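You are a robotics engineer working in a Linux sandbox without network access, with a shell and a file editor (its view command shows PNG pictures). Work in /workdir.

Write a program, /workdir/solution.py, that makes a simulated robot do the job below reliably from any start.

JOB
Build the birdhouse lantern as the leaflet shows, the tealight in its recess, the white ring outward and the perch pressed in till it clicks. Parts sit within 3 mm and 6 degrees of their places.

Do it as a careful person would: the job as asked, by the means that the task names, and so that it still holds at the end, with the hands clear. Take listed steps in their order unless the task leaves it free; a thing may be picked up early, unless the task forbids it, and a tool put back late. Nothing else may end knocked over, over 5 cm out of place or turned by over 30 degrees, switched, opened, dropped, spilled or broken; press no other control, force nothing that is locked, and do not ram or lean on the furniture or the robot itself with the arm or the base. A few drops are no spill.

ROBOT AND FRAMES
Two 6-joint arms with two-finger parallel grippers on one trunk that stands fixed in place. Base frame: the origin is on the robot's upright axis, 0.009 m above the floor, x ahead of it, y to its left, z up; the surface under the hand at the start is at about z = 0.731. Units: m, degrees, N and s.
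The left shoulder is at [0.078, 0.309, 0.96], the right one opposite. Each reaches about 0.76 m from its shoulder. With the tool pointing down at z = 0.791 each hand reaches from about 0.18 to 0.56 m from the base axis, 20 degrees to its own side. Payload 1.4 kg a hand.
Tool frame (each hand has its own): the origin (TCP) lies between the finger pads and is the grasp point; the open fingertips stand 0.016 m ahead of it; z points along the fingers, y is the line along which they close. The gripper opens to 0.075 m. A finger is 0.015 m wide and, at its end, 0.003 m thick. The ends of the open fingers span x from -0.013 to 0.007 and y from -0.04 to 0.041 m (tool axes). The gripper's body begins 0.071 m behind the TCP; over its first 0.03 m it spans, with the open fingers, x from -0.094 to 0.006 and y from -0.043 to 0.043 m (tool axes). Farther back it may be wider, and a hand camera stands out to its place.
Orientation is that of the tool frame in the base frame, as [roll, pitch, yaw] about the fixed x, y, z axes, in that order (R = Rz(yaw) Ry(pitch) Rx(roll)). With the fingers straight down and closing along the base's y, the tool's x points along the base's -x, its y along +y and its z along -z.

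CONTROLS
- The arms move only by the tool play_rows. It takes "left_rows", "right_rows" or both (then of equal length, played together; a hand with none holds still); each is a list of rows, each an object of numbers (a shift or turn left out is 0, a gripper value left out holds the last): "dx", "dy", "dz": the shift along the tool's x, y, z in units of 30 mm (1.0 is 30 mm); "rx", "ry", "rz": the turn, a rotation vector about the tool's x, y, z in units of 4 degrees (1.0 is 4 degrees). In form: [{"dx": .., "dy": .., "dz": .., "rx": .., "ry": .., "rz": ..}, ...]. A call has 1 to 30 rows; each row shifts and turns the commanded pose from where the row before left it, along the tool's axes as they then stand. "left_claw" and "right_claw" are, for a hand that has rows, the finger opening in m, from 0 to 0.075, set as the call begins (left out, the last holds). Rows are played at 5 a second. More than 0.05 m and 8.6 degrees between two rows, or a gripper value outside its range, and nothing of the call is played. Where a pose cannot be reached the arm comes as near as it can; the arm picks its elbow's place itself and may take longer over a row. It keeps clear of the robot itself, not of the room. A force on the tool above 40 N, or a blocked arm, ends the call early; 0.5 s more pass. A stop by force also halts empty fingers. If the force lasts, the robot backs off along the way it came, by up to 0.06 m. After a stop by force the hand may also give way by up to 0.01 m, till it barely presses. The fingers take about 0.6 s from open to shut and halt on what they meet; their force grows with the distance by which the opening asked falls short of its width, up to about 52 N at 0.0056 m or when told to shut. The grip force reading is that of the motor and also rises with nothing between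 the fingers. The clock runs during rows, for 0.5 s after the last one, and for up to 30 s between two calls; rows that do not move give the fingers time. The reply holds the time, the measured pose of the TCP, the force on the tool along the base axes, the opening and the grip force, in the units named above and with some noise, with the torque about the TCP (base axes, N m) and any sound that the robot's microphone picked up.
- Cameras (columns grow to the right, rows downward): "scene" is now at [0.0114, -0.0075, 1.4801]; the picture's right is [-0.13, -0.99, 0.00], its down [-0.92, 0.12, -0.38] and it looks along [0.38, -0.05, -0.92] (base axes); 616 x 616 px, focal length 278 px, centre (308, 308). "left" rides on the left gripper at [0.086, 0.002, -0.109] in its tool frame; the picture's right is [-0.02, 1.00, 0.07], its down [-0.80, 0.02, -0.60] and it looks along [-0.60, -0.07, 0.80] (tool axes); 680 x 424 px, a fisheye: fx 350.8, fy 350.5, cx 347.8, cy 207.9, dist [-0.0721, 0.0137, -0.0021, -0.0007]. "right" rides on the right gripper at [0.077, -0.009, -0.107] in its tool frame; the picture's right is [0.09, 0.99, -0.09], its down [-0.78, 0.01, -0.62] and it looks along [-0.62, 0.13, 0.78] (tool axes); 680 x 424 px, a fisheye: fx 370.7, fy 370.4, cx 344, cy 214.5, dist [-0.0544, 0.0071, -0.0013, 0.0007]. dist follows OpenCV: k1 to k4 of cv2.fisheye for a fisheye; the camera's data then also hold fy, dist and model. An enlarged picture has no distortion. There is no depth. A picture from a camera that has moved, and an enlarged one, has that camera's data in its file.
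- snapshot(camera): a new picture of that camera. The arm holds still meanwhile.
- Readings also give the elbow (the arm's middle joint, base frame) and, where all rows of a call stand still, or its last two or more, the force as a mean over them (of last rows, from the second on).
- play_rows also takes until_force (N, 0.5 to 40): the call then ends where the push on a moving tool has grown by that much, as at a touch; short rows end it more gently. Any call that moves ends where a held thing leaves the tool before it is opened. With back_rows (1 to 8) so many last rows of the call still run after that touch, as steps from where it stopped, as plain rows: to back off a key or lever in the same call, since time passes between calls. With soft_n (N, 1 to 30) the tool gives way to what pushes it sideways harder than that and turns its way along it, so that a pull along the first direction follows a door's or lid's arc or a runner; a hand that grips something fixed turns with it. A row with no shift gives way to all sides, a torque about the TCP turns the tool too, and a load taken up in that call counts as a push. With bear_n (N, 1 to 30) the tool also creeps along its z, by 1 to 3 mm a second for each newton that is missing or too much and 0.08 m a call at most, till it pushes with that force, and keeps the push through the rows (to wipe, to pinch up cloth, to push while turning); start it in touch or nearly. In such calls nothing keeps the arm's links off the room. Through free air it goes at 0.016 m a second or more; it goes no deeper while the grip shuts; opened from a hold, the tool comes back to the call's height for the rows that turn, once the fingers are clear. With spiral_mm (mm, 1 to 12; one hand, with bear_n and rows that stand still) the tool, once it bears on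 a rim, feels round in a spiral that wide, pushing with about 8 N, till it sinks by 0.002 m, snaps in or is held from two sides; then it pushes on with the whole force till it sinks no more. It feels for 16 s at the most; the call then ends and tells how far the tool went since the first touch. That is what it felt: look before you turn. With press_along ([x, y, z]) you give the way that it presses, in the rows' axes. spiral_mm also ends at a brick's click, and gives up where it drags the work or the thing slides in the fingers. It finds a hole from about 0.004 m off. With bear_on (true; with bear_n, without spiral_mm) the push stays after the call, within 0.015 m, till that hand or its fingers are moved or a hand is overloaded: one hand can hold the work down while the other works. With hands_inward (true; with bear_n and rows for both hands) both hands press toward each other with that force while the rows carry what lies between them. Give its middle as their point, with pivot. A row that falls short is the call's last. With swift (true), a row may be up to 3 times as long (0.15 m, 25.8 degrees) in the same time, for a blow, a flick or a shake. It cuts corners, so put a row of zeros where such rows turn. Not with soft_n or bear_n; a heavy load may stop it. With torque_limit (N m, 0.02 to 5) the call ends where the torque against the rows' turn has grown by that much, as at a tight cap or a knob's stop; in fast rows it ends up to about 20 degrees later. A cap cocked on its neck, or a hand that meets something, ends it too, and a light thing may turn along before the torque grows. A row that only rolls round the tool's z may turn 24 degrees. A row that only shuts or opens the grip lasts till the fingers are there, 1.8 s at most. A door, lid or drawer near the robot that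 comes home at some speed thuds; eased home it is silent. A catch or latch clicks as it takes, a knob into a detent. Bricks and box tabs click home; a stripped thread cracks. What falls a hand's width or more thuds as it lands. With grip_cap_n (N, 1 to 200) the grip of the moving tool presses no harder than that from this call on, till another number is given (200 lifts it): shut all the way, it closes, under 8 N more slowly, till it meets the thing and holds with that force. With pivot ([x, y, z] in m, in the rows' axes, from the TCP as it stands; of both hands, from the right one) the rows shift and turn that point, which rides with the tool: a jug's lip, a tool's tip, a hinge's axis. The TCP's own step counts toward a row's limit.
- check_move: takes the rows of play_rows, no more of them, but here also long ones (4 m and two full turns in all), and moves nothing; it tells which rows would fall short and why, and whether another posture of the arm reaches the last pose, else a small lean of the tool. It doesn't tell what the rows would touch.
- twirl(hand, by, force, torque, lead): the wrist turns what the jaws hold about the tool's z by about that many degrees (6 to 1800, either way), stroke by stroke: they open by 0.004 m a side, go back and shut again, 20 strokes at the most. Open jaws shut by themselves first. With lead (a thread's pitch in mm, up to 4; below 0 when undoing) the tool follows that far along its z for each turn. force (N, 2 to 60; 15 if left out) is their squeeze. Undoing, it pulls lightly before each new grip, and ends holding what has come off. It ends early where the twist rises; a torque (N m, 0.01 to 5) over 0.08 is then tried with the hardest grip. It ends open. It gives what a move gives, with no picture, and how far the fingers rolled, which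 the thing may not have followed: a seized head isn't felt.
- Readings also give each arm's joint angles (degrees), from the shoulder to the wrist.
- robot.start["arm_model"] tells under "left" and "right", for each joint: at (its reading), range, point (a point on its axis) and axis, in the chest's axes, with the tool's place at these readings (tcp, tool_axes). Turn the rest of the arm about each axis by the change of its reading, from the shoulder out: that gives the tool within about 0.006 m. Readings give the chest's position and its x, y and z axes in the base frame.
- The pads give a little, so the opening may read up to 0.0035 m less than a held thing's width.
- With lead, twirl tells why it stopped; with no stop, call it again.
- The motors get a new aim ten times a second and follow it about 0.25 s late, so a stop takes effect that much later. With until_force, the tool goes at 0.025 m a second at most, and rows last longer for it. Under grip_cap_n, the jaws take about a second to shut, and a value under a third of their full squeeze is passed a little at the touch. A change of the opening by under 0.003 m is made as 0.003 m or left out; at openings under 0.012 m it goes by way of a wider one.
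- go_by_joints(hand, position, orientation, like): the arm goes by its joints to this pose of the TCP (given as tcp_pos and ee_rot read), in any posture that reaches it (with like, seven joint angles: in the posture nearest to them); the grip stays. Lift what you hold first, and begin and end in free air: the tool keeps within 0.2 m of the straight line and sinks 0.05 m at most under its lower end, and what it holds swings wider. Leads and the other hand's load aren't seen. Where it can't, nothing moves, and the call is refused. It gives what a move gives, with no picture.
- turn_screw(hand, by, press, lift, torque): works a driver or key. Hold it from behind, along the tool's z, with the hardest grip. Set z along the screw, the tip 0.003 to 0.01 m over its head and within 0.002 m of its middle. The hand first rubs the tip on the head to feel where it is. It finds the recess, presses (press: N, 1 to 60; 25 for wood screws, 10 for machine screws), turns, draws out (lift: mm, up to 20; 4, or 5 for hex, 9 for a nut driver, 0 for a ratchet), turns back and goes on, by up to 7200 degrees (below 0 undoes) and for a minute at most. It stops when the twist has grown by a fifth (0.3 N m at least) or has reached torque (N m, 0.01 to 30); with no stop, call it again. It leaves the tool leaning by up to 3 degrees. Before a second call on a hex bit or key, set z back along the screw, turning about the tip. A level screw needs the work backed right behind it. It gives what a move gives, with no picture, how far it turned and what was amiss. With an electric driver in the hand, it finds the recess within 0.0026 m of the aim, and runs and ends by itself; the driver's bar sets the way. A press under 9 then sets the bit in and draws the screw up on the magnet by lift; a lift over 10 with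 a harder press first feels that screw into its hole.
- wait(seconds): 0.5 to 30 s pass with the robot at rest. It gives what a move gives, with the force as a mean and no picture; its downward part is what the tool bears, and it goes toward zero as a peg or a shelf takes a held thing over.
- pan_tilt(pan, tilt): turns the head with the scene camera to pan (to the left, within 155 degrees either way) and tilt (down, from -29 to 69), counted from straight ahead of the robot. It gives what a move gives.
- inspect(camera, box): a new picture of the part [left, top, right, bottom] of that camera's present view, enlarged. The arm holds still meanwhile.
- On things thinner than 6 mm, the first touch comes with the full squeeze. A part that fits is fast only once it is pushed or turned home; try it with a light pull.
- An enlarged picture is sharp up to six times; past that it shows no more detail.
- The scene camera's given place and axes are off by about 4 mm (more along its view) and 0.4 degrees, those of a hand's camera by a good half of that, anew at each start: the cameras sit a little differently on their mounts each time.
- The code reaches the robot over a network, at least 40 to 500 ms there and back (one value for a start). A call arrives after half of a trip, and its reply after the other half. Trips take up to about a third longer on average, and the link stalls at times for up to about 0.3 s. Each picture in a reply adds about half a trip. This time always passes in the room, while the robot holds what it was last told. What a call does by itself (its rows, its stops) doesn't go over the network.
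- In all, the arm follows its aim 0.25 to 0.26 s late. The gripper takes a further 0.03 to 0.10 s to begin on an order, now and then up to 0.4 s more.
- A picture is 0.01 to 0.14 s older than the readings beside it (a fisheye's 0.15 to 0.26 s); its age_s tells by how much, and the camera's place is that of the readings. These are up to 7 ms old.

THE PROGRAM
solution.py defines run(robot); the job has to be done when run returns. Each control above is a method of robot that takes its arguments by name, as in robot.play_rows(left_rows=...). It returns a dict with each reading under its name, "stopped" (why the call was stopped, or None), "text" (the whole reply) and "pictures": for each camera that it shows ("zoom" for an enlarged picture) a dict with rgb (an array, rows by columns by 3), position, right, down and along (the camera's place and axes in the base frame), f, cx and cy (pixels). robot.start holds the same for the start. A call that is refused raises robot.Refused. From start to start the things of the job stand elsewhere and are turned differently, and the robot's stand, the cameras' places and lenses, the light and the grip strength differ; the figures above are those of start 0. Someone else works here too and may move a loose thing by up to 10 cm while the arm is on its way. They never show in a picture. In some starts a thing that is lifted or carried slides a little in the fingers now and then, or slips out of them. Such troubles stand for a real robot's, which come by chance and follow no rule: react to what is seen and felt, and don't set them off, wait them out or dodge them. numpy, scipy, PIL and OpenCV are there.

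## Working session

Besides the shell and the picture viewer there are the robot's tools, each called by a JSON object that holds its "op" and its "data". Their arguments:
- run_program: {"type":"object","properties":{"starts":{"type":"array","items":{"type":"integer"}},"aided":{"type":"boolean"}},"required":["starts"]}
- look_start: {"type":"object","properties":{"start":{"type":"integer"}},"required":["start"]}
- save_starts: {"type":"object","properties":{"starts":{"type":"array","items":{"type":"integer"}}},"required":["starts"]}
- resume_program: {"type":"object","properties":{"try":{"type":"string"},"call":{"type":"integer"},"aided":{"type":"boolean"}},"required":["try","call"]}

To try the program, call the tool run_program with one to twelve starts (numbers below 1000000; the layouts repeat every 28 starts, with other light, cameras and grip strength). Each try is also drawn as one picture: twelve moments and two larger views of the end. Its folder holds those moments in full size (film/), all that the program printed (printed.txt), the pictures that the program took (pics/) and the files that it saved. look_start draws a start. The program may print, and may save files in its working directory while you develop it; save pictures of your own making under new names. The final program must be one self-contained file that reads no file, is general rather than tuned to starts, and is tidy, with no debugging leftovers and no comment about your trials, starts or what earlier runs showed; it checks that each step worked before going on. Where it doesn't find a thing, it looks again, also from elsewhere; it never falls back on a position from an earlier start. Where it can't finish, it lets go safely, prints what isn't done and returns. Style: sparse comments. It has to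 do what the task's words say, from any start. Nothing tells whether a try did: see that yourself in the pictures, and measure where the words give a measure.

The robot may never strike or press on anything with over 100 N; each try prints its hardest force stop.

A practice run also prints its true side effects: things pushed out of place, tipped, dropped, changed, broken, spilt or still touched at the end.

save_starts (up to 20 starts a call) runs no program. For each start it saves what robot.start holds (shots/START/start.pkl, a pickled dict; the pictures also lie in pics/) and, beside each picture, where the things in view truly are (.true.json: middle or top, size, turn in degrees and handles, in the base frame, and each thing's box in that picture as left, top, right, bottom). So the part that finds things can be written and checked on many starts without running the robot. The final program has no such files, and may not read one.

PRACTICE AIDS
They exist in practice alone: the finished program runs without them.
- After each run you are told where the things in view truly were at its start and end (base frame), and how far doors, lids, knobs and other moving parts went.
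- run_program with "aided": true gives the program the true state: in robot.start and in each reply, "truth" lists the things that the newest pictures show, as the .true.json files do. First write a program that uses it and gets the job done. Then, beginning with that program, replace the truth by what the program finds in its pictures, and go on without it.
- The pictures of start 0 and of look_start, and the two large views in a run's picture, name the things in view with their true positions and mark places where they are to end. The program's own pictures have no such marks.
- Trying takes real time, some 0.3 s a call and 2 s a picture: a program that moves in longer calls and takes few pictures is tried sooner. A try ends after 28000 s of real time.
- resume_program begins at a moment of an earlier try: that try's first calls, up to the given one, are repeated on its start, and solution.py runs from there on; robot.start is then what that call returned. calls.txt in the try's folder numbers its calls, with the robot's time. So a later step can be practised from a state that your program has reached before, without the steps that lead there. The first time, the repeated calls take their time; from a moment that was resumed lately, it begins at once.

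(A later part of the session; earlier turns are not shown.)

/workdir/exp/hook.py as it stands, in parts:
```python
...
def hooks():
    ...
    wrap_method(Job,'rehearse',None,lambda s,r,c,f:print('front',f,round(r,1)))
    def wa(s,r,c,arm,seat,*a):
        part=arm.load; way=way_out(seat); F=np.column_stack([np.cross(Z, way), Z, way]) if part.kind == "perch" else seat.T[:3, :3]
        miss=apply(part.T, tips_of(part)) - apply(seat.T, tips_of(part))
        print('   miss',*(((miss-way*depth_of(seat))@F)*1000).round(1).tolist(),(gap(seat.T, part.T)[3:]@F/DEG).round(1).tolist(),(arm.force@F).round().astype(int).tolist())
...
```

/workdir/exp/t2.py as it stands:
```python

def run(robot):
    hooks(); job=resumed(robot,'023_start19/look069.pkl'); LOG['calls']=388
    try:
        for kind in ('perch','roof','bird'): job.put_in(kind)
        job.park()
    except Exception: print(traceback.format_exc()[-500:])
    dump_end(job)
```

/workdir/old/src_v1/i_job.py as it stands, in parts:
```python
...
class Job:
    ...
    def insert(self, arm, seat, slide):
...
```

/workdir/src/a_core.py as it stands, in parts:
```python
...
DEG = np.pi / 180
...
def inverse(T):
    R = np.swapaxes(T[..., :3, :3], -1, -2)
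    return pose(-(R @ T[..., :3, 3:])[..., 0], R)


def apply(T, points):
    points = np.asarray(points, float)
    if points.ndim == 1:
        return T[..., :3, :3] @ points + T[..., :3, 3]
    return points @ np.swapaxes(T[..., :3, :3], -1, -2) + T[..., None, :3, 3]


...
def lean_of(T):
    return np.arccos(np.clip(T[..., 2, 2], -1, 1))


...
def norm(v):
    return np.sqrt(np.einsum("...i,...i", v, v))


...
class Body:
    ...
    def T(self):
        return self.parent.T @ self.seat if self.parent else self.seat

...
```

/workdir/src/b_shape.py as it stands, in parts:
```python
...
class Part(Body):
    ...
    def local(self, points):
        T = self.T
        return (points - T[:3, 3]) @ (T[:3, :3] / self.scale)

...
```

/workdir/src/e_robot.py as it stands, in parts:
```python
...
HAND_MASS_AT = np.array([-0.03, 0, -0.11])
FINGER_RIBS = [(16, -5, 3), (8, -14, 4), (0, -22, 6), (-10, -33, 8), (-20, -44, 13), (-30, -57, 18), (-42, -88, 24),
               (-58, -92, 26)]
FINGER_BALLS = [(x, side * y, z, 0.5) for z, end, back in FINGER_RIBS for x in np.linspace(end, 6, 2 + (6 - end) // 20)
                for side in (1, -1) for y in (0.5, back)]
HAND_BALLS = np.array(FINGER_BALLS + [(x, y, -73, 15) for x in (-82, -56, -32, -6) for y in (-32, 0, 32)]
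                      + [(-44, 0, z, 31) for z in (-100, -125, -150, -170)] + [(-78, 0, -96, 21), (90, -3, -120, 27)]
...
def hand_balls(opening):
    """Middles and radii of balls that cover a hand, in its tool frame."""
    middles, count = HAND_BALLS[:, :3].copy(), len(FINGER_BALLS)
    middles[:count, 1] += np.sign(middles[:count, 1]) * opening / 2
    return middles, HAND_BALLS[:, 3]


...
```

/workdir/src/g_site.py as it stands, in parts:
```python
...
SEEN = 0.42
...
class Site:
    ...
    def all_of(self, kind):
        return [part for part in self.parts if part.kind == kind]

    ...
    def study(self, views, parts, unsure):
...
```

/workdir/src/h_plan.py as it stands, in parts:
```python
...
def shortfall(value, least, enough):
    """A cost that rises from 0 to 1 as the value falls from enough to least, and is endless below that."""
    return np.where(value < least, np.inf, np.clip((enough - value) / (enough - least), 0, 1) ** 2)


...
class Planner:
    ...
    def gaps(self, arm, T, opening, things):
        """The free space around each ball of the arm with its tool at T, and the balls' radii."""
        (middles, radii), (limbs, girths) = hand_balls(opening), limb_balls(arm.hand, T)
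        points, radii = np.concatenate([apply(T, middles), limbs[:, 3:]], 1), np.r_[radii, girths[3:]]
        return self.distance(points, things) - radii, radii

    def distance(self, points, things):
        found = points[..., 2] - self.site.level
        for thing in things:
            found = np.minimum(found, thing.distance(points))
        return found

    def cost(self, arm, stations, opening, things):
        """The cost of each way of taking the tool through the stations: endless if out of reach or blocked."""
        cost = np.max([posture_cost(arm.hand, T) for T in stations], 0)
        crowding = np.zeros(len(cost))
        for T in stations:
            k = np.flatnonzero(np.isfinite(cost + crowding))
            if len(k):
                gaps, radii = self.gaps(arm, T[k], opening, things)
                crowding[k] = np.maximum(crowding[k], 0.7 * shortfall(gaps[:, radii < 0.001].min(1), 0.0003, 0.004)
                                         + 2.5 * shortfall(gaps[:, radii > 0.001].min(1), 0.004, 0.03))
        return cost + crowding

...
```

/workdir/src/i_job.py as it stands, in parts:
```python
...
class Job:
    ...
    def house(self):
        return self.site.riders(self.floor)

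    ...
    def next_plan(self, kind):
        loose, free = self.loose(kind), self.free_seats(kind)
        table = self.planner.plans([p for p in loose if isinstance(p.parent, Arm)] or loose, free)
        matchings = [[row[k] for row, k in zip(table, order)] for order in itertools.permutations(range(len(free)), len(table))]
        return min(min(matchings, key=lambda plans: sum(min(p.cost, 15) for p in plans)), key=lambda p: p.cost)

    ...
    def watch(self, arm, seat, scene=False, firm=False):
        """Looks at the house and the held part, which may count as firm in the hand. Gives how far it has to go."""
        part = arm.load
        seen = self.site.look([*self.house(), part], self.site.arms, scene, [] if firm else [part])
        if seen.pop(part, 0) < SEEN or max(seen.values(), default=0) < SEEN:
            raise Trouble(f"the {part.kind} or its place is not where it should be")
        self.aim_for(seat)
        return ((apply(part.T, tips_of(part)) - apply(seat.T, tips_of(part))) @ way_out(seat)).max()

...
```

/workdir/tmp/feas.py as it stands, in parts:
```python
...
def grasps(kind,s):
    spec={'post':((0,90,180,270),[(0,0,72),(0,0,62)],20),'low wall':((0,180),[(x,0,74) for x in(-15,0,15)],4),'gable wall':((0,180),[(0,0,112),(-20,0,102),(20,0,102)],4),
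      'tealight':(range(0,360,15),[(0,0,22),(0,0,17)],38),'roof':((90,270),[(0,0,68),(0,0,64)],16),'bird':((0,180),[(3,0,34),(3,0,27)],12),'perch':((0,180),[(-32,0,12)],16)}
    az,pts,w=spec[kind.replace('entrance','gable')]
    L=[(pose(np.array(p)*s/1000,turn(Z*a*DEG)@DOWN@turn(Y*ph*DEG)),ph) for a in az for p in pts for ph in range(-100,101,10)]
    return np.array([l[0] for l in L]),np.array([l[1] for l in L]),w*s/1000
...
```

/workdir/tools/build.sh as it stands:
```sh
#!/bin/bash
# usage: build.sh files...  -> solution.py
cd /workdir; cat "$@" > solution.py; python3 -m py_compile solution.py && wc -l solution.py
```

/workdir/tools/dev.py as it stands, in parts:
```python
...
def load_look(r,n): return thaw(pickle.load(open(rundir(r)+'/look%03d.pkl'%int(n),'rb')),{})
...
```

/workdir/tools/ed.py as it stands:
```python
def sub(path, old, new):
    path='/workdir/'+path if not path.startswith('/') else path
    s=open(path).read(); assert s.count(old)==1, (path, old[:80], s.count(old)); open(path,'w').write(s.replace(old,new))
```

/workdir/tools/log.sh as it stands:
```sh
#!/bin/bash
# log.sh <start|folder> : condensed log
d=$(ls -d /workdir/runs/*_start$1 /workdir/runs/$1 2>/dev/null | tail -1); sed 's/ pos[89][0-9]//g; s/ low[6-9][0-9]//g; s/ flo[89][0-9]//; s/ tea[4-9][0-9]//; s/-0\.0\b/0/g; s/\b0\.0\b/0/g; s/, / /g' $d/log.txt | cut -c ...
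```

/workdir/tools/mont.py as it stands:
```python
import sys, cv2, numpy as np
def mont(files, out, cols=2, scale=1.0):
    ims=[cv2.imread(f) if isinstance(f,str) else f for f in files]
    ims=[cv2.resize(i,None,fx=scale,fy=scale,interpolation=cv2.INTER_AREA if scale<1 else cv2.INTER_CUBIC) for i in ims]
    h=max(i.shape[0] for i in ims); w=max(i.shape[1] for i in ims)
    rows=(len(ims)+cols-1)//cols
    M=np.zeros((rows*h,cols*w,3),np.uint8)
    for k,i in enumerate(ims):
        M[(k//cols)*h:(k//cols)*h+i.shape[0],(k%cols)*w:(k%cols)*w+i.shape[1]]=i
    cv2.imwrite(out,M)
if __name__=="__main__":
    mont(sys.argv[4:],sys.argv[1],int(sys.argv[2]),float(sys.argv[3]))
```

```bash
cd /workdir && tools/log.sh 19
```

```text
PLAN c388 t2 cpu2 perch 4.3 left [[-31.0 0 0]] pitch 20 20 skew 0 slide 0 [ 0. -2.]
 L1 c393 sl per94 l[2.0 -1.8 0.8 | -0.4 -0.4 0] per[0 -0.1 0 | 0 0 0.1]
 L2 c395 l per95
  grip c399 14.3 mm 56.0 N
  grip c401 14.3 mm 56.1 N
 L3 c402 l per*85 per*[0.2 0.2 -0.9 | -0.1 -0.3 0.1]
 L4 c407 slr gab92 ent97 per*93 l[1.9 -1.4 0.6 | 0.1 -0.7 -0.3] r[0 -0.1 2.8 | 0.7 0 -0.7] per*[0.6 -0.6 -1.1 | 0.4 0.1 0.3]
   miss [-1.2 101.2 21.1] [-0.3 -0.2 -0.6] [0 2 -1]
  grip c409 0 mm 43.0 N
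 L5 c413 slr gab88 ent95 per*68 l[1.8 -0.6 -0.7 | 0 -0.4 0] r[2.0 -4.0 0.1 | -0.9 0.3 -0.5]
   miss [-2.2 0.9 21.0] [0.3 0.1 -0.5] [0 2 -1]
 L6 c418 lr gab81 ent80 per*73 l[0.2 1.8 -0.1 | 0.3 0 0.2]
n new
    r=old(self,*a,**k)
  File "solution.py" line 1815 in put_in
    self.press(arm plan.seat)
    ~~~~~~~~~~^^^^^^^^^^^^^^^^
  File "solution.py" line 1888 in new
    r=old(self,*a,**k)
  File "solution.py" line 1785 in press
    self.watch(arm seat firm=True)
    ~~~~~~~~~~^^^^^^^^^^^^^^^^^^^^^^
  File "solution.py" line 1889 in new
    if after: after(self,r,c,*a,**k)
              ~~~~~^^^^^^^^^^^^^^^^^
TypeError: hooks.<locals>.wa() got an unexpected keyword argument 'firm'

END calls 418 scale 0.984 level 0.7338
```

```bash
cd /workdir && sed -i 's/def wa(s,r,c,arm,seat,\*a):/def wa(s,r,c,arm,seat,*a,**k):/' exp/hook.py && tools/build.sh src/*.py exp/hook.py exp/t2.py
```

```text
1941 solution.py
```

{"op": "resume_program", "data": {"try": "023_start19", "call": 388}}

```text
start 19: the program ran to its end; ended at 691 s after 69 calls; force stops 0; side effects: bh perch is still touched; bh front is still touched; picture: runs/031_start19/film.png
truly, at the start (base frame, m): birdhouse floor middle [0.273, 0.034, 0.742], turned -177.0 degrees; corner post middle [0.419, 0.256, 0.783], turned -89.0 degrees; corner post middle [0.483, 0.248, 0.783], turned -1.0 degrees; corner post middle [0.411, 0.197, 0.783], turned 178.0 degrees; corner post middle [0.476, 0.189, 0.783], turned 173.0 degrees; entrance wall middle [0.556, -0.139, 0.8], turned -103.0 degrees; low wall middle [0.494, -0.125, 0.778], turned 77.0 degrees; low wall middle [0.47, -0.233, 0.778], turned 77.0 degrees; gable wall middle [0.531, -0.247, 0.8], turned -103.0 degrees; roof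 middle [0.262, 0.232, 0.771], turned 88.0 degrees; wooden bird middle [0.4, -0.235, 0.758], turned 10.0 degrees; battery tealight middle [0.447, -0.017, 0.752], turned 122.0 degrees; perch middle [0.386, -0.095, 0.741], turned -98.0 degrees; napkin holder middle [0.366, -0.484, 0.748], turned -85.0 degrees; post rack middle [0.441, 0.174, 0.742], turned -97.0 degrees; warp roller middle [0.296, 0.398, 0.749], turned -17.0 degrees
truly, at the end (base frame, m): birdhouse floor middle [0.273, 0.035, 0.742], turned -176.0 degrees; corner post middle [0.227, -0.013, 0.784], turned -176.0 degrees; corner post middle [0.319, 0.076, 0.784], turned 4.0 degrees; corner post middle [0.221, 0.069, 0.784], turned 94.0 degrees; corner post middle [0.325, -0.006, 0.784], turned -86.0 degrees; entrance wall middle [0.271, 0.07, 0.81], turned -175.0 degrees; low wall middle [0.323, 0.035, 0.791], turned 94.0 degrees; low wall middle [0.224, 0.027, 0.792], turned 94.0 degrees; gable wall middle [0.277, -0.012, 0.81], turned -176.0 degrees; roof middle [0.262, 0.232, 0.771], turned 88.0 degrees; wooden bird middle [0.4, -0.235, 0.758], turned 10.0 degrees; battery tealight middle [0.273, 0.036, 0.763], turned -51.0 degrees; post rack middle [0.441, 0.174, 0.742], turned -97.0 degrees; wall rack middle [0.514, -0.186, 0.743], turned -103.0 degrees; warp roller middle [0.296, 0.398, 0.749], turned -17.0 degrees; spring comb middle [0.441, 0.387, 0.75], turned 30.0 degrees
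```

```bash
cd /workdir && tools/log.sh 19
```

```text
PLAN c388 t2 cpu2 perch 4.3 left [[-31.0 0 0]] pitch 20 20 skew 0 slide 0 [ 0. -2.]
 L1 c393 sl per94 l[1.8 -1.9 0.8 | -0.4 -0.4 0] per[-0.1 -0.1 0 | 0 0 0.1]
 L2 c395 l per94
  grip c397 14.3 mm 56.0 N
  grip c399 14.3 mm 55.8 N
 L3 c400 l per*85 per*[-0.8 0.5 -1.7 | -0.3 -0.4 -0.3]
 L4 c405 slr gab90 ent98 per*94 l[1.6 -1.4 0.1 | 0.1 -0.7 -0.3] r[-0.3 -0.4 3.0 | 0.7 0 -0.7] per*[0.4 -0.2 -1.1 | 0.2 0 0.2]
   miss [-3.2 100.9 22.6] [-0.2 -0.2 -0.8] [-1 1 -1]
  grip c407 0 mm 42.8 N
 L5 c411 slr gab88 ent95 per*72 l[2.3 0.3 -0.4 | 0.1 -0.4 0.3] r[2.1 -4.3 0.1 | -0.8 0.3 -0.5]
   miss [-4.0 0.1 21.7] [-0.2 0 -0.7] [0 2 0]
 L6 c418 lr gab82 ent82 pos76 per*77
   miss [-0.2 0 4.4] [0.4 0.2 0.2] [0 0 0]
 L7 c426 lr gab82 ent85 pos76 per*76
   miss [-0.2 0.5 2.2] [0.2 0 0.1] [0 1 0]
  !c427 stopped in row 7 (left hand): the force on the tool changed by as much as was asked; the commanded pose now lies on the row's line as far along as the tool got
 L8 c429 lr gab80 ent82 pos75 per*74
   miss [0.1 -0.3 -2.8] [1.8 0.3 0.3] [1 2 1]
   press [0.3 -0.8 0.4 | 0 0 -0.1] [-1.1 0.8 0.1 | -0.1 0.2 0.1] 2.0 2.0
   press [0 -1.9 0.5 | 0 0 -0.2] [-1.0 1.1 -0.4 | -0.3 0.3 0] 4.0 3.0
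   press [0 -2.3 0.1 | 0.2 0 -0.3] [-0.7 1.1 -0.8 | -0.5 0.3 -0.2] 6.0 5.0
   press [-0.2 -2.5 -0.1 | 0.1 0.1 -0.1] [-0.6 1.7 -3.0 | -1.0 0.3 -0.2] 6.0 8.0
   press [-0.5 -2.6 0.1 | 0.3 0.1 0] [0.1 2.4 -2.8 | -1.2 0.4 -0.4] 7.0 11.0
 L9 c436 lr gab79 ent82 pos76 per*74 r[0.4 -1.5 -0.7 | -0.3 0.2 -0.2]
   miss [0.2 -0.2 -4.7] [2.8 0.1 0.4] [1 9 7]
   press [0 -0.5 -0.1 | 0.1 0 0.1] [0.1 0.5 -0.9 | -0.3 0 -0.1] 12.0 14.0
   press [-0.2 -0.3 0.2 | 0.6 0.1 0.3] [-0.3 1.0 -1.4 | -0.3 -0.1 -0.1] 11.0 15.0
   press [-0.2 -0.8 0.1 | 0.5 0.3 0.2] [0.1 1.3 -2.5 | -0.9 -0.2 -0.3] 12.0 16.0
   press [-0.5 -1.1 0 | 0.5 0 0.4] [0.3 1.3 -2.5 | -0.8 -0.2 -0.3] 14.0 16.0
   press [-0.7 -1.2 -0.1 | 0.4 -0.1 0.5] [0.2 1.9 -2.7 | -0.8 0.1 -0.8] 13.0 19.0
   press [-0.9 -0.6 0.1 | 0.6 0.1 0.4] [0.6 2.9 -2.2 | -0.7 0.2 -0.3] 16.0 21.0
   press [-0.7 -0.7 -0.1 | 0.6 0.3 0.1] [0.6 3.1 -2.0 | -0.6 -0.2 -0.1] 15.0 22.0
   press [-0.6 -1.1 0 | 0.7 0.3 0] [0.5 3.2 -2.1 | -0.3 -0.4 -0.3] 17.0 19.0
   press [-0.6 -1.4 -0.2 | 0.4 0 0.2] [0.4 3.4 -1.9 | -0.4 -0.4 -0.3] 15.0 21.0
   press [-0.6 -1.7 -0.3 | 0.7 0.2 0.1] [0.6 3.2 -1.4 | -0.6 -0.3 -0.1] 20.0 24.0
   press [-0.8 -1.8 -0.4 | 0.6 0.2 0] [0.3 3.7 -1.5 | -0.6 0.1 -0.6] 21.0 26.0
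   press [-0.6 -2.0 -0.4 | 0.6 0.2 0] [0.4 4.2 -1.3 | -0.5 -0.3 -0.3] 21.0 27.0
   press [-1.2 -2.2 -1.1 | 0.8 0.3 0.1] [0.4 4.1 -0.9 | -0.5 -0.2 -0.1] 23.0 27.0
   press [-1.0 -2.2 -1.1 | 0.9 0.4 0.1] [0.4 4.4 -1.2 | -0.6 0 -0.2] 24.0 29.0
   press [-0.9 -2.4 -0.9 | 0.6 0.1 0.3] [0.3 4.7 -1.1 | -0.6 0.3 -0.4] 23.0 33.0
   press [-1.0 -2.5 -1.1 | 0.7 0.3 0.2] [0.4 4.8 -1.3 | -0.5 0.3 -0.5] 25.0 33.0
   press [-1.3 -2.6 -1.7 | 0.9 0.4 0.2] [0.3 5.1 -0.8 | -0.4 0 -0.3] 29.0 33.0
 L10 c457 lr gab76 ent87 pos78 pos74 pos72 per*74 l[0.7 -1.5 0 | -0.6 -0.1 -0.2] per*[-0.7 -0.4 0.2 | 0.2 -1.4 0.2]
   miss [0.2 0.3 -5.0] [5.0 -0.3 0.6] [-1 11 5]
y" line 1938 in run
    for kind in ('perch','roof','bird'): job.put_in(kind)
                                         ~~~~~~~~~~^^^^^^
  File "solution.py" line 1888 in new
    r=old(self,*a,**k)
  File "solution.py" line 1815 in put_in
    self.press(arm plan.seat)
    ~~~~~~~~~~^^^^^^^^^^^^^^^^
  File "solution.py" line 1888 in new
    r=old(self,*a,**k)
  File "solution.py" line 1796 in press
    raise Trouble("the perch did not click")
<run_path>.Trouble: the perch did not click

END calls 457 scale 0.984 level 0.7339
```

```bash
cd /workdir && cat tools/near.py tools/look.py; python tools/look.py 031_start19 7 8 9 10 raw 2>&1 | tail -3
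```

```text
"near.py run kind[,kind] n:cams ... [bare] [raw] [sNNN] [pNN]: crops round parts"
import os; os.path.exists("/workdir/tmp/a.png") and os.remove("/workdir/tmp/a.png")
exec(open('/workdir/tools/dev.py').read())
A=sys.argv[3:]; ims=[]; size=([int(a[1:]) for a in A if a[0]=='s']+[390])[0]; pad=([int(a[1:]) for a in A if a[0]=='p']+[12])[0]
for a in [a for a in A if ':' in a]:
    n,c=a.split(':'); job,(views,parts,unsure)=load_look(sys.argv[1],n); s=job.site
    if 'raw' not in A: s.study(views,parts,unsure)
    ps=[p for p in parts if short(p) in sys.argv[2].split(',') or short(p)[:3] in sys.argv[2].split(',')]
    for v in views:
        if (v.chain[-1].hand[0] if v.parent else 's') in c:
            im=overlay(v,[] if 'bare' in A else parts,[*s.things,*s.arms],size=size,crop=ps,pad=pad/1000*v.density(ps[0].middle),col=(255,255,0) if 'cyan' in A else (255,0,255)); cv2.putText(im,n,(3,16),0,.6,(255,0,0),2); ims.append(im)
mont(ims,'/workdir/tmp/a.png',min(len(ims),1560//size))
"look.py run(start no. or folder) n... [raw] [big] [full] : replays looks with the present code"
import os; os.path.exists("/workdir/tmp/a.png") and os.remove("/workdir/tmp/a.png")
exec(open('/workdir/tools/dev.py').read())
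ims=[]; A=sys.argv[2:]; size=800 if 'big' in A else 520
for n in [a for a in A if a.isdigit()]:
    job,(views,parts,unsure)=load_look(sys.argv[1],n); s=job.site
    r=s.study(views,parts,unsure) if 'raw' not in A else {}
    print(n,' '.join('%s%.0f'%(short(p),q*100) for p,q in r.items()))
    for v in views:
        ts=s.tracks(v,parts)
        for t in ts: t.search(0.0003); t.misses()
        print('   ',v.chain[-1].hand[0] if v.parent else 's',' '.join('%s %.0f/%.0f/%.0f'%(short(t.part),t.support*100,t.paint()*100,t.extent*1000) for t in ts))
        ims.append(overlay(v,[] if 'bare' in A else parts,[*s.things,*s.arms],size=size,crop=False if 'full' in A else (unsure if 'near' in A else parts),pad=40))
mont(ims,'/workdir/tmp/a.png',min(len(ims),2 if size>600 else 3))
10 
    l flo 27/76/381 ent 56/83/97 pos 74/100/208 pos 55/100/184 per* 85/75/275
    r flo 26/91/355 gab 37/94/369 ent 60/100/71 pos 38/100/194 pos 33/100/26 pos 46/100/70
```

View /workdir/tmp/a.png

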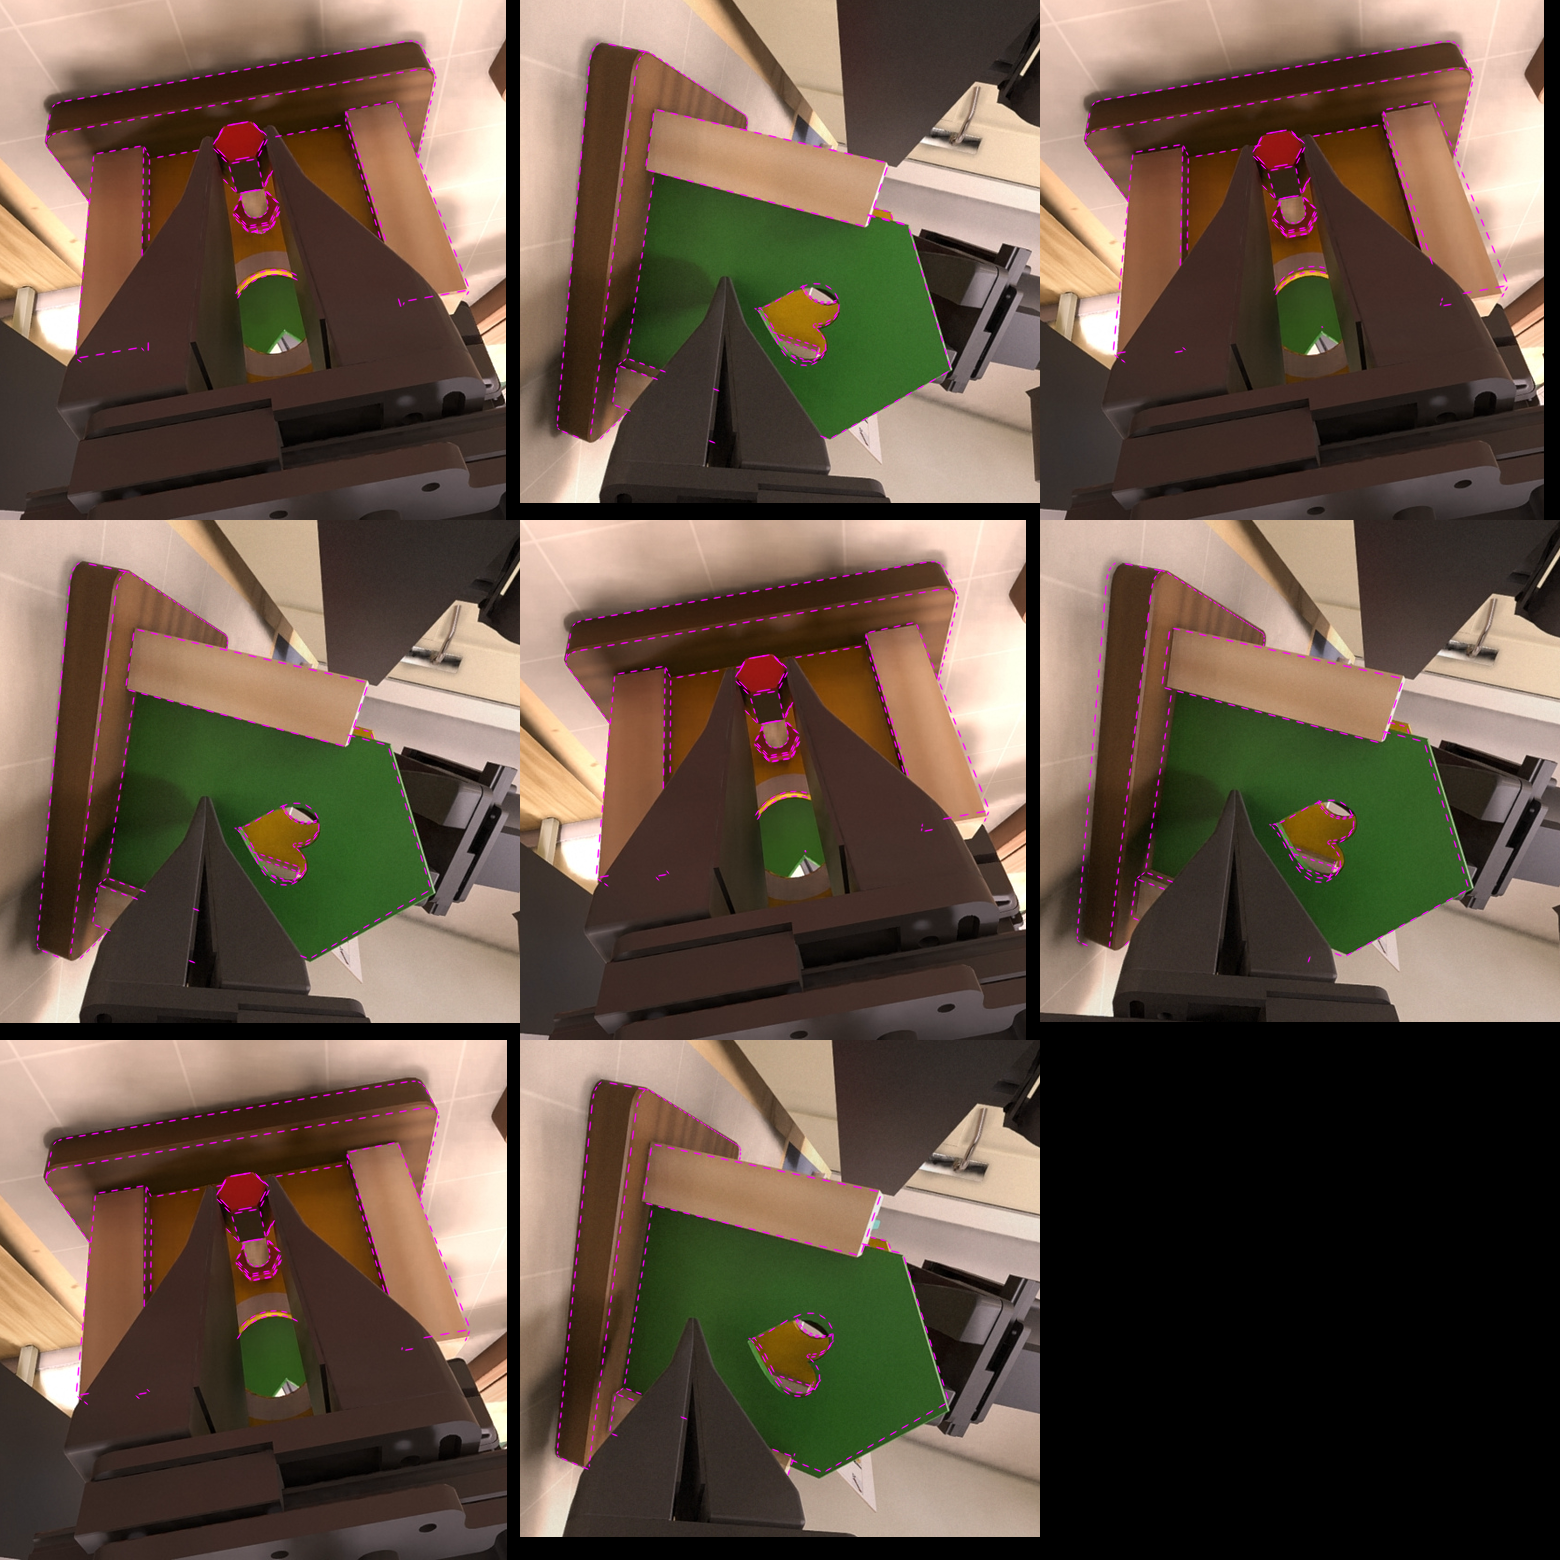

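```bash
cd /workdir && cat > tmp/c.py <<'EOF'
exec(open('/workdir/tools/dev.py').read())
for n in (7,8,9,10):
    job,(views,parts,unsure)=load_look('031_start19',n); s=job.site; s.study(views,parts,unsure)
    a=s.arms[0]; m,r=hand_balls(a.opening); w=s.all_of('entrance wall')[0]
    d=w.distance(apply(a.T,m))-r
    k=np.argsort(d)[:4]; print(n,[( (m[i]*1000).round().tolist(), round(d[i]*1000,1), (w.local(apply(a.T,m[i]))*1000).round().tolist()) for i in k], 'lean',lean_of(w.T)/DEG)
    print((inverse(a.load.seat)[:3,3]*1000).round(1), [round(lean_of(p.T)/DEG,1) for p in job.house()])
EOF
python tmp/c.py; ls runs/031_start19/film; python -c "
import cv2
im=cv2.imread('/workdir/runs/031_start19/film.png'); print(im.shape)"
```

```text
7 [([-69.0, -8.0, -42.0], np.float64(-0.2), [8.0, 2.0, 114.0]), ([-69.0, 8.0, -42.0], np.float64(-0.2), [-8.0, 2.0, 114.0]), ([-57.0, 25.0, -30.0], np.float64(2.6), [-26.0, -5.0, 98.0]), ([-57.0, 8.0, -30.0], np.float64(2.6), [-8.0, -5.0, 98.0])] lean 0.2287616642289543
[-37.4  -0.2   9.5] [np.float64(0.0), np.float64(0.2), np.float64(0.2), np.float64(0.1), np.float64(0.4), np.float64(0.2), np.float64(0.2), np.float64(0.2), np.float64(0.1), np.float64(0.3)]
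8 [([-57.0, -25.0, -30.0], np.float64(-0.7), [26.0, -2.0, 98.0]), ([-57.0, -8.0, -30.0], np.float64(-0.7), [8.0, -2.0, 98.0]), ([-57.0, 8.0, -30.0], np.float64(-0.7), [-8.0, -2.0, 97.0]), ([-57.0, 25.0, -30.0], np.float64(-0.7), [-25.0, -2.0, 97.0])] lean 1.855707436911918
[-37.4  -0.2   9.4] [np.float64(0.0), np.float64(1.6), np.float64(1.9), np.float64(0.1), np.float64(0.4), np.float64(0.3), np.float64(0.4), np.float64(0.3), np.float64(0.1), np.float64(0.3)]
9 [([-57.0, 25.0, -30.0], np.float64(-1.7), [-26.0, -1.0, 98.0]), ([-57.0, 8.0, -30.0], np.float64(-1.7), [-8.0, -1.0, 98.0]), ([-57.0, -8.0, -30.0], np.float64(-1.7), [8.0, -1.0, 98.0]), ([-57.0, -25.0, -30.0], np.float64(-1.7), [26.0, -1.0, 98.0])] lean 2.9907929731437135
[-37.4  -0.2   9.4] [np.float64(0.0), np.float64(2.5), np.float64(3.0), np.float64(0.1), np.float64(0.4), np.float64(0.3), np.float64(0.7), np.float64(0.7), np.float64(0.1), np.float64(0.3)]
10 [([-57.0, 25.0, -30.0], np.float64(-0.7), [-26.0, -2.0, 98.0]), ([-57.0, 8.0, -30.0], np.float64(-0.6), [-8.0, -2.0, 98.0]), ([-57.0, -8.0, -30.0], np.float64(-0.5), [7.0, -2.0, 98.0]), ([-57.0, -25.0, -30.0], np.float64(-0.4), [25.0, -2.0, 98.0])] lean 4.413439746166688
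[-38.    0.   10.6] [np.float64(0.0), np.float64(4.5), np.float64(4.4), np.float64(0.1), np.float64(0.4), np.float64(0.4), np.float64(1.0), np.float64(1.2), np.float64(0.3), np.float64(0.3)]
00_588s.png
01_588s.png
02_620s.png
03_620s.png
04_620s.png
05_655s.png
06_655s.png
07_690s.png
08_690s.png
09_690s.png
10_691s.png
11_691s.png
(1000, 1280, 3)
```

```bash
cd /workdir && python - <<'EOF'
import sys; sys.path.insert(0,'tools')
from ed import sub
sub('src/e_robot.py','''FINGER_RIBS = [(16, -5, 3), (8, -14, 4), (0, -22, 6), (-10, -33, 8), (-20, -44, 13), (-30, -57, 18), (-42, -88, 24),
               (-58, -92, 26)]
FINGER_BALLS = [(x, side * y, z, 0.5) for z, end, back in FINGER_RIBS for x in np.linspace(end, 6, 2 + (6 - end) // 20)
                for side in (1, -1) for y in (0.5, back)]
''','''# sections through a finger: z, how far it reaches along x, its thickness, and a margin (mm)
FINGER_RIBS = [(16, -5, 3, 0.5), (8, -14, 4, 0.5), (0, -22, 6, 1), (-10, -33, 8, 2), (-20, -44, 13, 2.5), (-30, -57, 18, 3),
               (-42, -86, 24, 3), (-58, -92, 26, 3)]
FINGER_BALLS = [(x, side * y, z, margin) for z, end, back, margin in FINGER_RIBS
                for x in np.linspace(end, 6, 2 + (6 - end) // 24) for side in (1, -1) for y in (0.5, back)]
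FINGER_BALLS += [(x, side * y, z, margin) for a, b in zip(FINGER_RIBS, FINGER_RIBS[1:])
                 for z, end, back, margin in np.linspace(a, b, 2 + int(norm(np.subtract(a, b)[:2]) / (4 + 2 * a[3])))[1:-1]
                 for x, y in ((end, 0.5), (6, back)) for side in (1, -1)]
''')
sub('src/h_plan.py','''0.7 * shortfall(gaps[:, radii < 0.001].min(1), 0.0003, 0.004)
                                         + 2.5 * shortfall(gaps[:, radii > 0.001].min(1), 0.004, 0.03))''','''0.7 * shortfall(gaps[:, radii < 0.005].min(1), 0.0003, 0.004)
                                         + 2.5 * shortfall(gaps[:, radii > 0.005].min(1), 0.004, 0.03))''')
sub('src/i_job.py','if seen.pop(part, 0) < SEEN or max','if seen.pop(part, firm) < SEEN or max')
EOF
cat > tmp/c.py <<'EOF'
exec(open('/workdir/tools/dev.py').read())
print(len(FINGER_BALLS))
job,_=load_look('023_start19',69); job.site.study(*_)
p=job.next_plan('perch'); G=p.grasps.T[p.holds]; pit=lambda T:round(np.degrees(np.arctan2(-T[2,0],-T[2,2])))
print(p.cost,p.arm.hand,p.grasps.contacts[p.holds],pit(p.part.T@G[0]),pit(p.seat.T@G[-1]),(p.seat.T@G[-1])[:3,:3])
EOF
python tmp/c.py; cat tmp/plan.py
```

```text
164
9.169301301608105 right [[-0.0089  0.      0.    ]
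 [-0.0315  0.      0.    ]] -10 40 [[-0.0447  0.9983  0.0368]
 [ 0.7644  0.0579 -0.6422]
 [-0.6432 -0.0006 -0.7657]]
exec(open('/workdir/tools/dev.py').read())
def make_job(s):
    class R: start=pickle.load(open(f'shots/{s}/start.pkl','rb'))
    job=Job(R); P,sc,z0=truth_parts(s); site=job.site; site.parts=list(P.values()); site.scale=sc; site.level=z0; job.floor=P['floor']
    site.leaflets=find_leaflets(site.head,z0)
    return job
def text(p):
    G=p.grasps.T[p.holds]; pit=lambda T:round(np.degrees(np.arctan2(-T[2,0],-T[2,2])))
    return '%s:%s%s%.1f(%d,%d%s%s)'%(p.part.kind[:2],p.arm.hand[0],'>'*len(p.meetings),p.cost,pit(p.part.T@G[0]),pit(p.seat.T@G[-1]),' sk%d'%round(p.skew/DEG) if p.skew else '',' sl%d'%(p.slide*1000) if p.slide else '')
if __name__=='__main__':
  for s in [int(a) for a in sys.argv[1:]] or range(28):
    job=make_job(s); out=[]; t=time.time()
    for kind in ['tealight']+['post']*4+['low wall']*2+['entrance wall','gable wall','perch','roof','bird']:
        try: p=job.next_plan(kind); out.append(text(p)); part,seat=p.part,p.seat
        except Trouble:
            out.append(kind[:2].upper()+':XXX'); part=[q for q in job.site.all_of(kind) if q.parent is not job.floor][0]
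            seat=[g[0] for g in job.seats(kind) if all(norm(q.origin-g[0].origin)>.01 for q in job.house() if q.kind==kind)][0]
        part.parent,part.seat=seat.parent,seat.seat
    print(s,*out,'%.0fs'%(time.time()-t),flush=True)
```

```bash
cd /workdir && tools/build.sh src/*.py exp/hook.py exp/t2.py
```

```text
1945 solution.py
```

{"op": "resume_program", "data": {"try": "023_start19", "call": 388}}

```text
start 19: the program ran to its end; ended at 725 s after 93 calls; force stops 0; side effects: the hand isn't clear of bh back; picture: runs/032_start19/film.png
truly, at the start (base frame, m): birdhouse floor middle [0.273, 0.034, 0.742], turned -177.0 degrees; corner post middle [0.419, 0.256, 0.783], turned -89.0 degrees; corner post middle [0.483, 0.248, 0.783], turned -1.0 degrees; corner post middle [0.411, 0.197, 0.783], turned 178.0 degrees; corner post middle [0.476, 0.189, 0.783], turned 173.0 degrees; entrance wall middle [0.556, -0.139, 0.8], turned -103.0 degrees; low wall middle [0.494, -0.125, 0.778], turned 77.0 degrees; low wall middle [0.47, -0.233, 0.778], turned 77.0 degrees; gable wall middle [0.531, -0.247, 0.8], turned -103.0 degrees; roof middle [0.262, 0.232, 0.771], turned 88.0 degrees; wooden bird middle [0.4, -0.235, 0.758], turned 10.0 degrees; battery tealight middle [0.447, -0.017, 0.752], turned 122.0 degrees; perch middle [0.386, -0.095, 0.741], turned -98.0 degrees; napkin holder middle [0.366, -0.484, 0.748], turned -85.0 degrees; post rack middle [0.441, 0.174, 0.742], turned -97.0 degrees; warp roller middle [0.296, 0.398, 0.749], turned -17.0 degrees
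truly, at the end (base frame, m): birdhouse floor middle [0.271, 0.034, 0.742], turned -174.0 degrees; corner post middle [0.227, -0.013, 0.783], turned -171.0 degrees; corner post middle [0.316, 0.08, 0.783], turned 6.0 degrees; corner post middle [0.218, 0.07, 0.783], turned 95.0 degrees; corner post middle [0.325, -0.002, 0.783], turned -86.0 degrees; entrance wall middle [0.268, 0.074, 0.811], turned -174.0 degrees; low wall middle [0.321, 0.039, 0.789], turned 96.0 degrees; low wall middle [0.222, 0.029, 0.789], turned 96.0 degrees; gable wall middle [0.276, -0.007, 0.811], turned -174.0 degrees; roof middle [0.262, 0.232, 0.771], turned 88.0 degrees; wooden bird middle [0.4, -0.235, 0.758], turned 10.0 degrees; battery tealight middle [0.271, 0.034, 0.763], turned -49.0 degrees; perch middle [0.248, 0.101, 0.752], turned 39.0 degrees; post rack middle [0.441, 0.174, 0.742], turned -97.0 degrees; warp roller middle [0.296, 0.398, 0.749], turned -17.0 degrees; wall rack middle [0.514, -0.186, 0.743], turned -103.0 degrees
```

```bash
cd /workdir && tools/log.sh 19
```

```text
PLAN c388 t3 cpu3 perch 9.2 right [[-9.0 0 0] [-31.0 0 0]] pitch -10 40 skew 0 slide 0 [ 0. -2.]
 L1 c392 sr per91 r[-0.6 -1.5 1.1 | -0.3 0.1 0.1] per[0.4 -0.1 -0.1 | 0 0 0]
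 L2 c394 r per91 r[1.1 -1.4 0.7 | -0.2 -0.2 0]
  grip c396 14.1 mm 56.5 N
  grip c398 14.1 mm 55.7 N
 L3 c399 r per*95 per*[-2.1 0 1.3 | 0.1 -0.6 -0.6]
 L4 c405 lr per*89 l[1.9 -0.7 1.3 | -0.3 -0.6 0] r[-1.0 0.1 -1.1 | -0.1 0.1 0.1] per*[-0.3 -0.1 0.9 | 0.1 -0.2 0]
 L5 c408 lr per*88
  grip c410 14.3 mm 55.6 N
 L6 c413 l per*81 per*[0.3 0.5 0.4 | -0.2 0.4 0.2]
 L7 c418 slr gab92 ent96 per*91 l[1.7 -2.0 0.8 | 0.1 -0.6 -0.2] r[1.0 -0.2 2.6 | 0.6 -0.2 -0.6] per*[0 -0.9 -0.4 | 0.6 0 0.3]
   miss [-2.0 101.9 18.5] [0.3 -0.6 -0.1] [-2 1 0]
  grip c420 0 mm 42.1 N
 L8 c424 slr gab90 ent89 per*92 l[2.7 -0.8 0.3 | 0.3 -0.4 0.2] r[1.5 -3.9 -0.5 | -0.9 0.4 -0.5]
   miss [-2.9 1.7 20.1] [0 -0.2 -0.6] [-1 1 1]
 L9 c430 lr gab82 ent91 pos71 per*93 r[0.4 -1.5 0 | -0.3 0.2 -0.2]
   miss [-1.1 -0.9 5.3] [-0.3 0.4 -0.1] [-1 0 0]
 L10 c435 lr gab80 ent78 pos68 per*94
   miss [-1.1 -0.3 2.0] [0.1 0.4 -0.1] [-1 0 1]
 L11 c438 lr gab75 ent85 pos71 per*88
   miss [0.5 0.6 -5.0] [0.3 0.1 0.4] [2 1 1]
   press [-0.3 -0.9 -0.4 | 0.3 0 0.1] [-0.2 0.8 -0.5 | 0 0 0] 2.0 2.0
   press [0.1 -1.8 -1.3 | 0.4 0.3 0.2] [-0.3 1.6 -0.7 | 0 0.3 -0.1] 4.0 2.0
   press [-0.2 -1.5 -1.0 | 0.5 0.2 0.3] [-1.2 2.5 -0.5 | -0.1 0.6 -0.1] 4.0 3.0
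   press [-0.2 -1.5 -0.6 | 0.7 0.1 0.2] [-1.0 3.2 -0.2 | -0.2 0.4 0.2] 5.0 5.0
   press [-0.3 -1.3 -1.1 | 0.8 0 0.4] [-0.9 3.6 -1.2 | -0.4 0.2 -0.1] 4.0 6.0
   press [-0.1 -1.8 -1.8 | 0.8 0.6 0.3] [-0.4 3.5 -0.5 | -0.4 0.3 -0.1] 7.0 6.0
   press [0 -2.0 -1.6 | 0.8 0.2 0.2] [-0.2 3.8 -0.6 | -0.4 0.1 0] 5.0 7.0
   press [0.1 -2.3 -1.5 | 1.0 0 0.3] [-0.1 3.9 -1.1 | -0.2 -0.2 0] 6.0 7.0
   press [-0.5 -2.3 -1.6 | 0.9 0 0.5] [-0.5 4.5 -1.2 | -0.2 0 -0.1] 8.0 9.0
 L12 c449 lr gab73 ent93 per*68 l[-0.1 1.7 -0.7 | 0.3 0 0.1]
   miss [0.5 -2.5 -5.8] [-0.9 0.8 0.4] [-2 3 8]
   press [-0.1 -0.2 -0.2 | 0.1 0.1 0] [-1.1 0.3 -0.6 | -0.3 0.3 -0.1] 11.0 12.0
   press [-0.3 0.1 -0.6 | 0.5 0.1 0.3] [-0.5 0.9 -0.7 | -0.5 0.2 -0.1] 8.0 14.0
   press [-0.4 0.4 -1.4 | 0.9 0.4 0.3] [0.7 2.6 -1.0 | -0.2 -0.1 -0.5] 12.0 13.0
   press [-0.6 0.4 -1.9 | 0.7 0.2 0.4] [1.6 2.4 -1.1 | -0.2 -0.2 -0.2] 13.0 14.0
   press [-0.6 0.3 -2.5 | 0.9 0.3 0.4] [1.3 2.7 -1.0 | -0.2 -0.2 -0.1] 12.0 15.0
   press [-0.5 -0.2 -2.0 | 1.0 0.4 0.3] [-1.5 2.2 -1.1 | -0.4 0.1 0] 14.0 14.0
   press [-0.5 -0.3 -1.9 | 1.0 0.1 0.4] [-0.5 2.8 -0.9 | -0.3 0.3 -0.3] 14.0 16.0
   press [-0.4 -0.5 -1.9 | 1.1 0.2 0.3] [0 3.0 -0.9 | -0.3 0.4 -0.1] 16.0 17.0
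   press [-0.3 -0.5 -2.8 | 1.0 0.3 0.4] [0 3.2 -0.7 | -0.2 0 -0.1] 17.0 19.0
   press [-0.6 -0.8 -2.9 | 0.9 0.3 0.6] [-1.4 3.0 -0.9 | -0.2 0.1 0] 18.0 17.0
   press [-0.5 -1.2 -2.7 | 1.0 0.1 0.5] [-1.2 3.0 -0.8 | -0.2 0.1 0] 17.0 18.0
   press [-0.6 -1.0 -2.8 | 1.0 0.1 0.4] [0 3.7 -0.6 | -0.2 -0.1 -0.2] 18.0 20.0
   press [-0.6 -1.4 -2.3 | 1.1 0.1 0.6] [0 3.7 -0.6 | -0.2 -0.1 -0.2] 20.0 20.0
   press [-0.6 -1.2 -2.6 | 1.0 0.4 0.5] [0.4 3.9 0 | -0.3 0.2 0] 21.0 20.0
   press [-0.8 -1.3 -2.5 | 1.1 0.8 0.6] [0.2 4.3 -0.9 | -0.1 -0.2 -0.3] 20.0 22.0
   press [-0.7 -1.5 -2.4 | 1.0 0.7 0.5] [-0.1 4.6 -1.0 | -0.1 0 -0.3] 23.0 23.0
   press [-0.8 -1.7 -2.8 | 0.9 0.6 0.5] [0.3 4.6 -0.5 | -0.1 -0.3 0.1] 24.0 23.0
   press [-0.7 -1.9 -2.6 | 0.8 0.5 0.5] [0.2 4.6 -0.5 | -0.2 -0.2 0] 27.0 24.0
   press [-0.8 -2.2 -2.6 | 0.8 0.3 0.5] [0.2 4.6 -0.5 | -0.2 -0.2 0] 27.0 24.0
   press [-0.4 -2.4 -2.7 | 0.9 0.5 0.5] [-0.2 4.7 -0.7 | -0.1 0 -0.2] 27.0 24.0
   press [-0.6 -2.8 -2.7 | 0.8 0.5 0.4] [-0.5 5.2 -0.4 | -0.3 0.4 -0.2] 28.0 27.0
   press [-0.6 -3.1 -2.7 | 0.8 0.3 0.5] [-0.5 5.2 0 | -0.3 0.6 -0.2] 28.0 26.0
   press [-0.4 -3.8 -2.7 | 0.9 0.3 0.3] [-0.6 5.4 -0.8 | -0.2 0.3 -0.2] 32.0 29.0
   press [-0.1 -3.9 -2.4 | 0.9 0.3 0.3] [-0.9 5.8 -0.9 | -0.3 0.2 0] 31.0 31.0
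 L13 c477 lr gab82 ent76 pos66 per*64 l[1.1 -1.8 0.3 | -0.4 -0.2 -0.4] per*[0 0.1 4.4 | -0.3 3.1 -0.1]
   miss [1.1 -12.8 -6.6] [-6.9 -0.8 1.3] [1 2 2]
 L14 c481 lr gab87 ent80 pos63 per4 per[-0.1 0.3 0.2 | -2.4 -1.3 -1.1]
nd in ('perch','roof','bird'): job.put_in(kind)
                                         ~~~~~~~~~~^^^^^^
  File "solution.py" line 1892 in new
    r=old(self,*a,**k)
  File "solution.py" line 1823 in put_in
    self.release(arm plan.seat plan.grasps.opening - 0.004)
    ~~~~~~~~~~~~^^^^^^^^^^^^^^^^^^^^^^^^^^^^^^^^^^^^^^^^^^^^^
  File "solution.py" line 1809 in release
    raise Trouble(f"the {part.kind} did not stay in its place")
<run_path>.Trouble: the perch did not stay in its place

END calls 481 scale 0.985 level 0.7330
```

```bash
cd /workdir && python tools/near.py 032_start19 per 8:l 9:l 10:l 11:l 12:l 13:l bare s520 p22 2>&1 | tail -3
```

```text
(no output)
```

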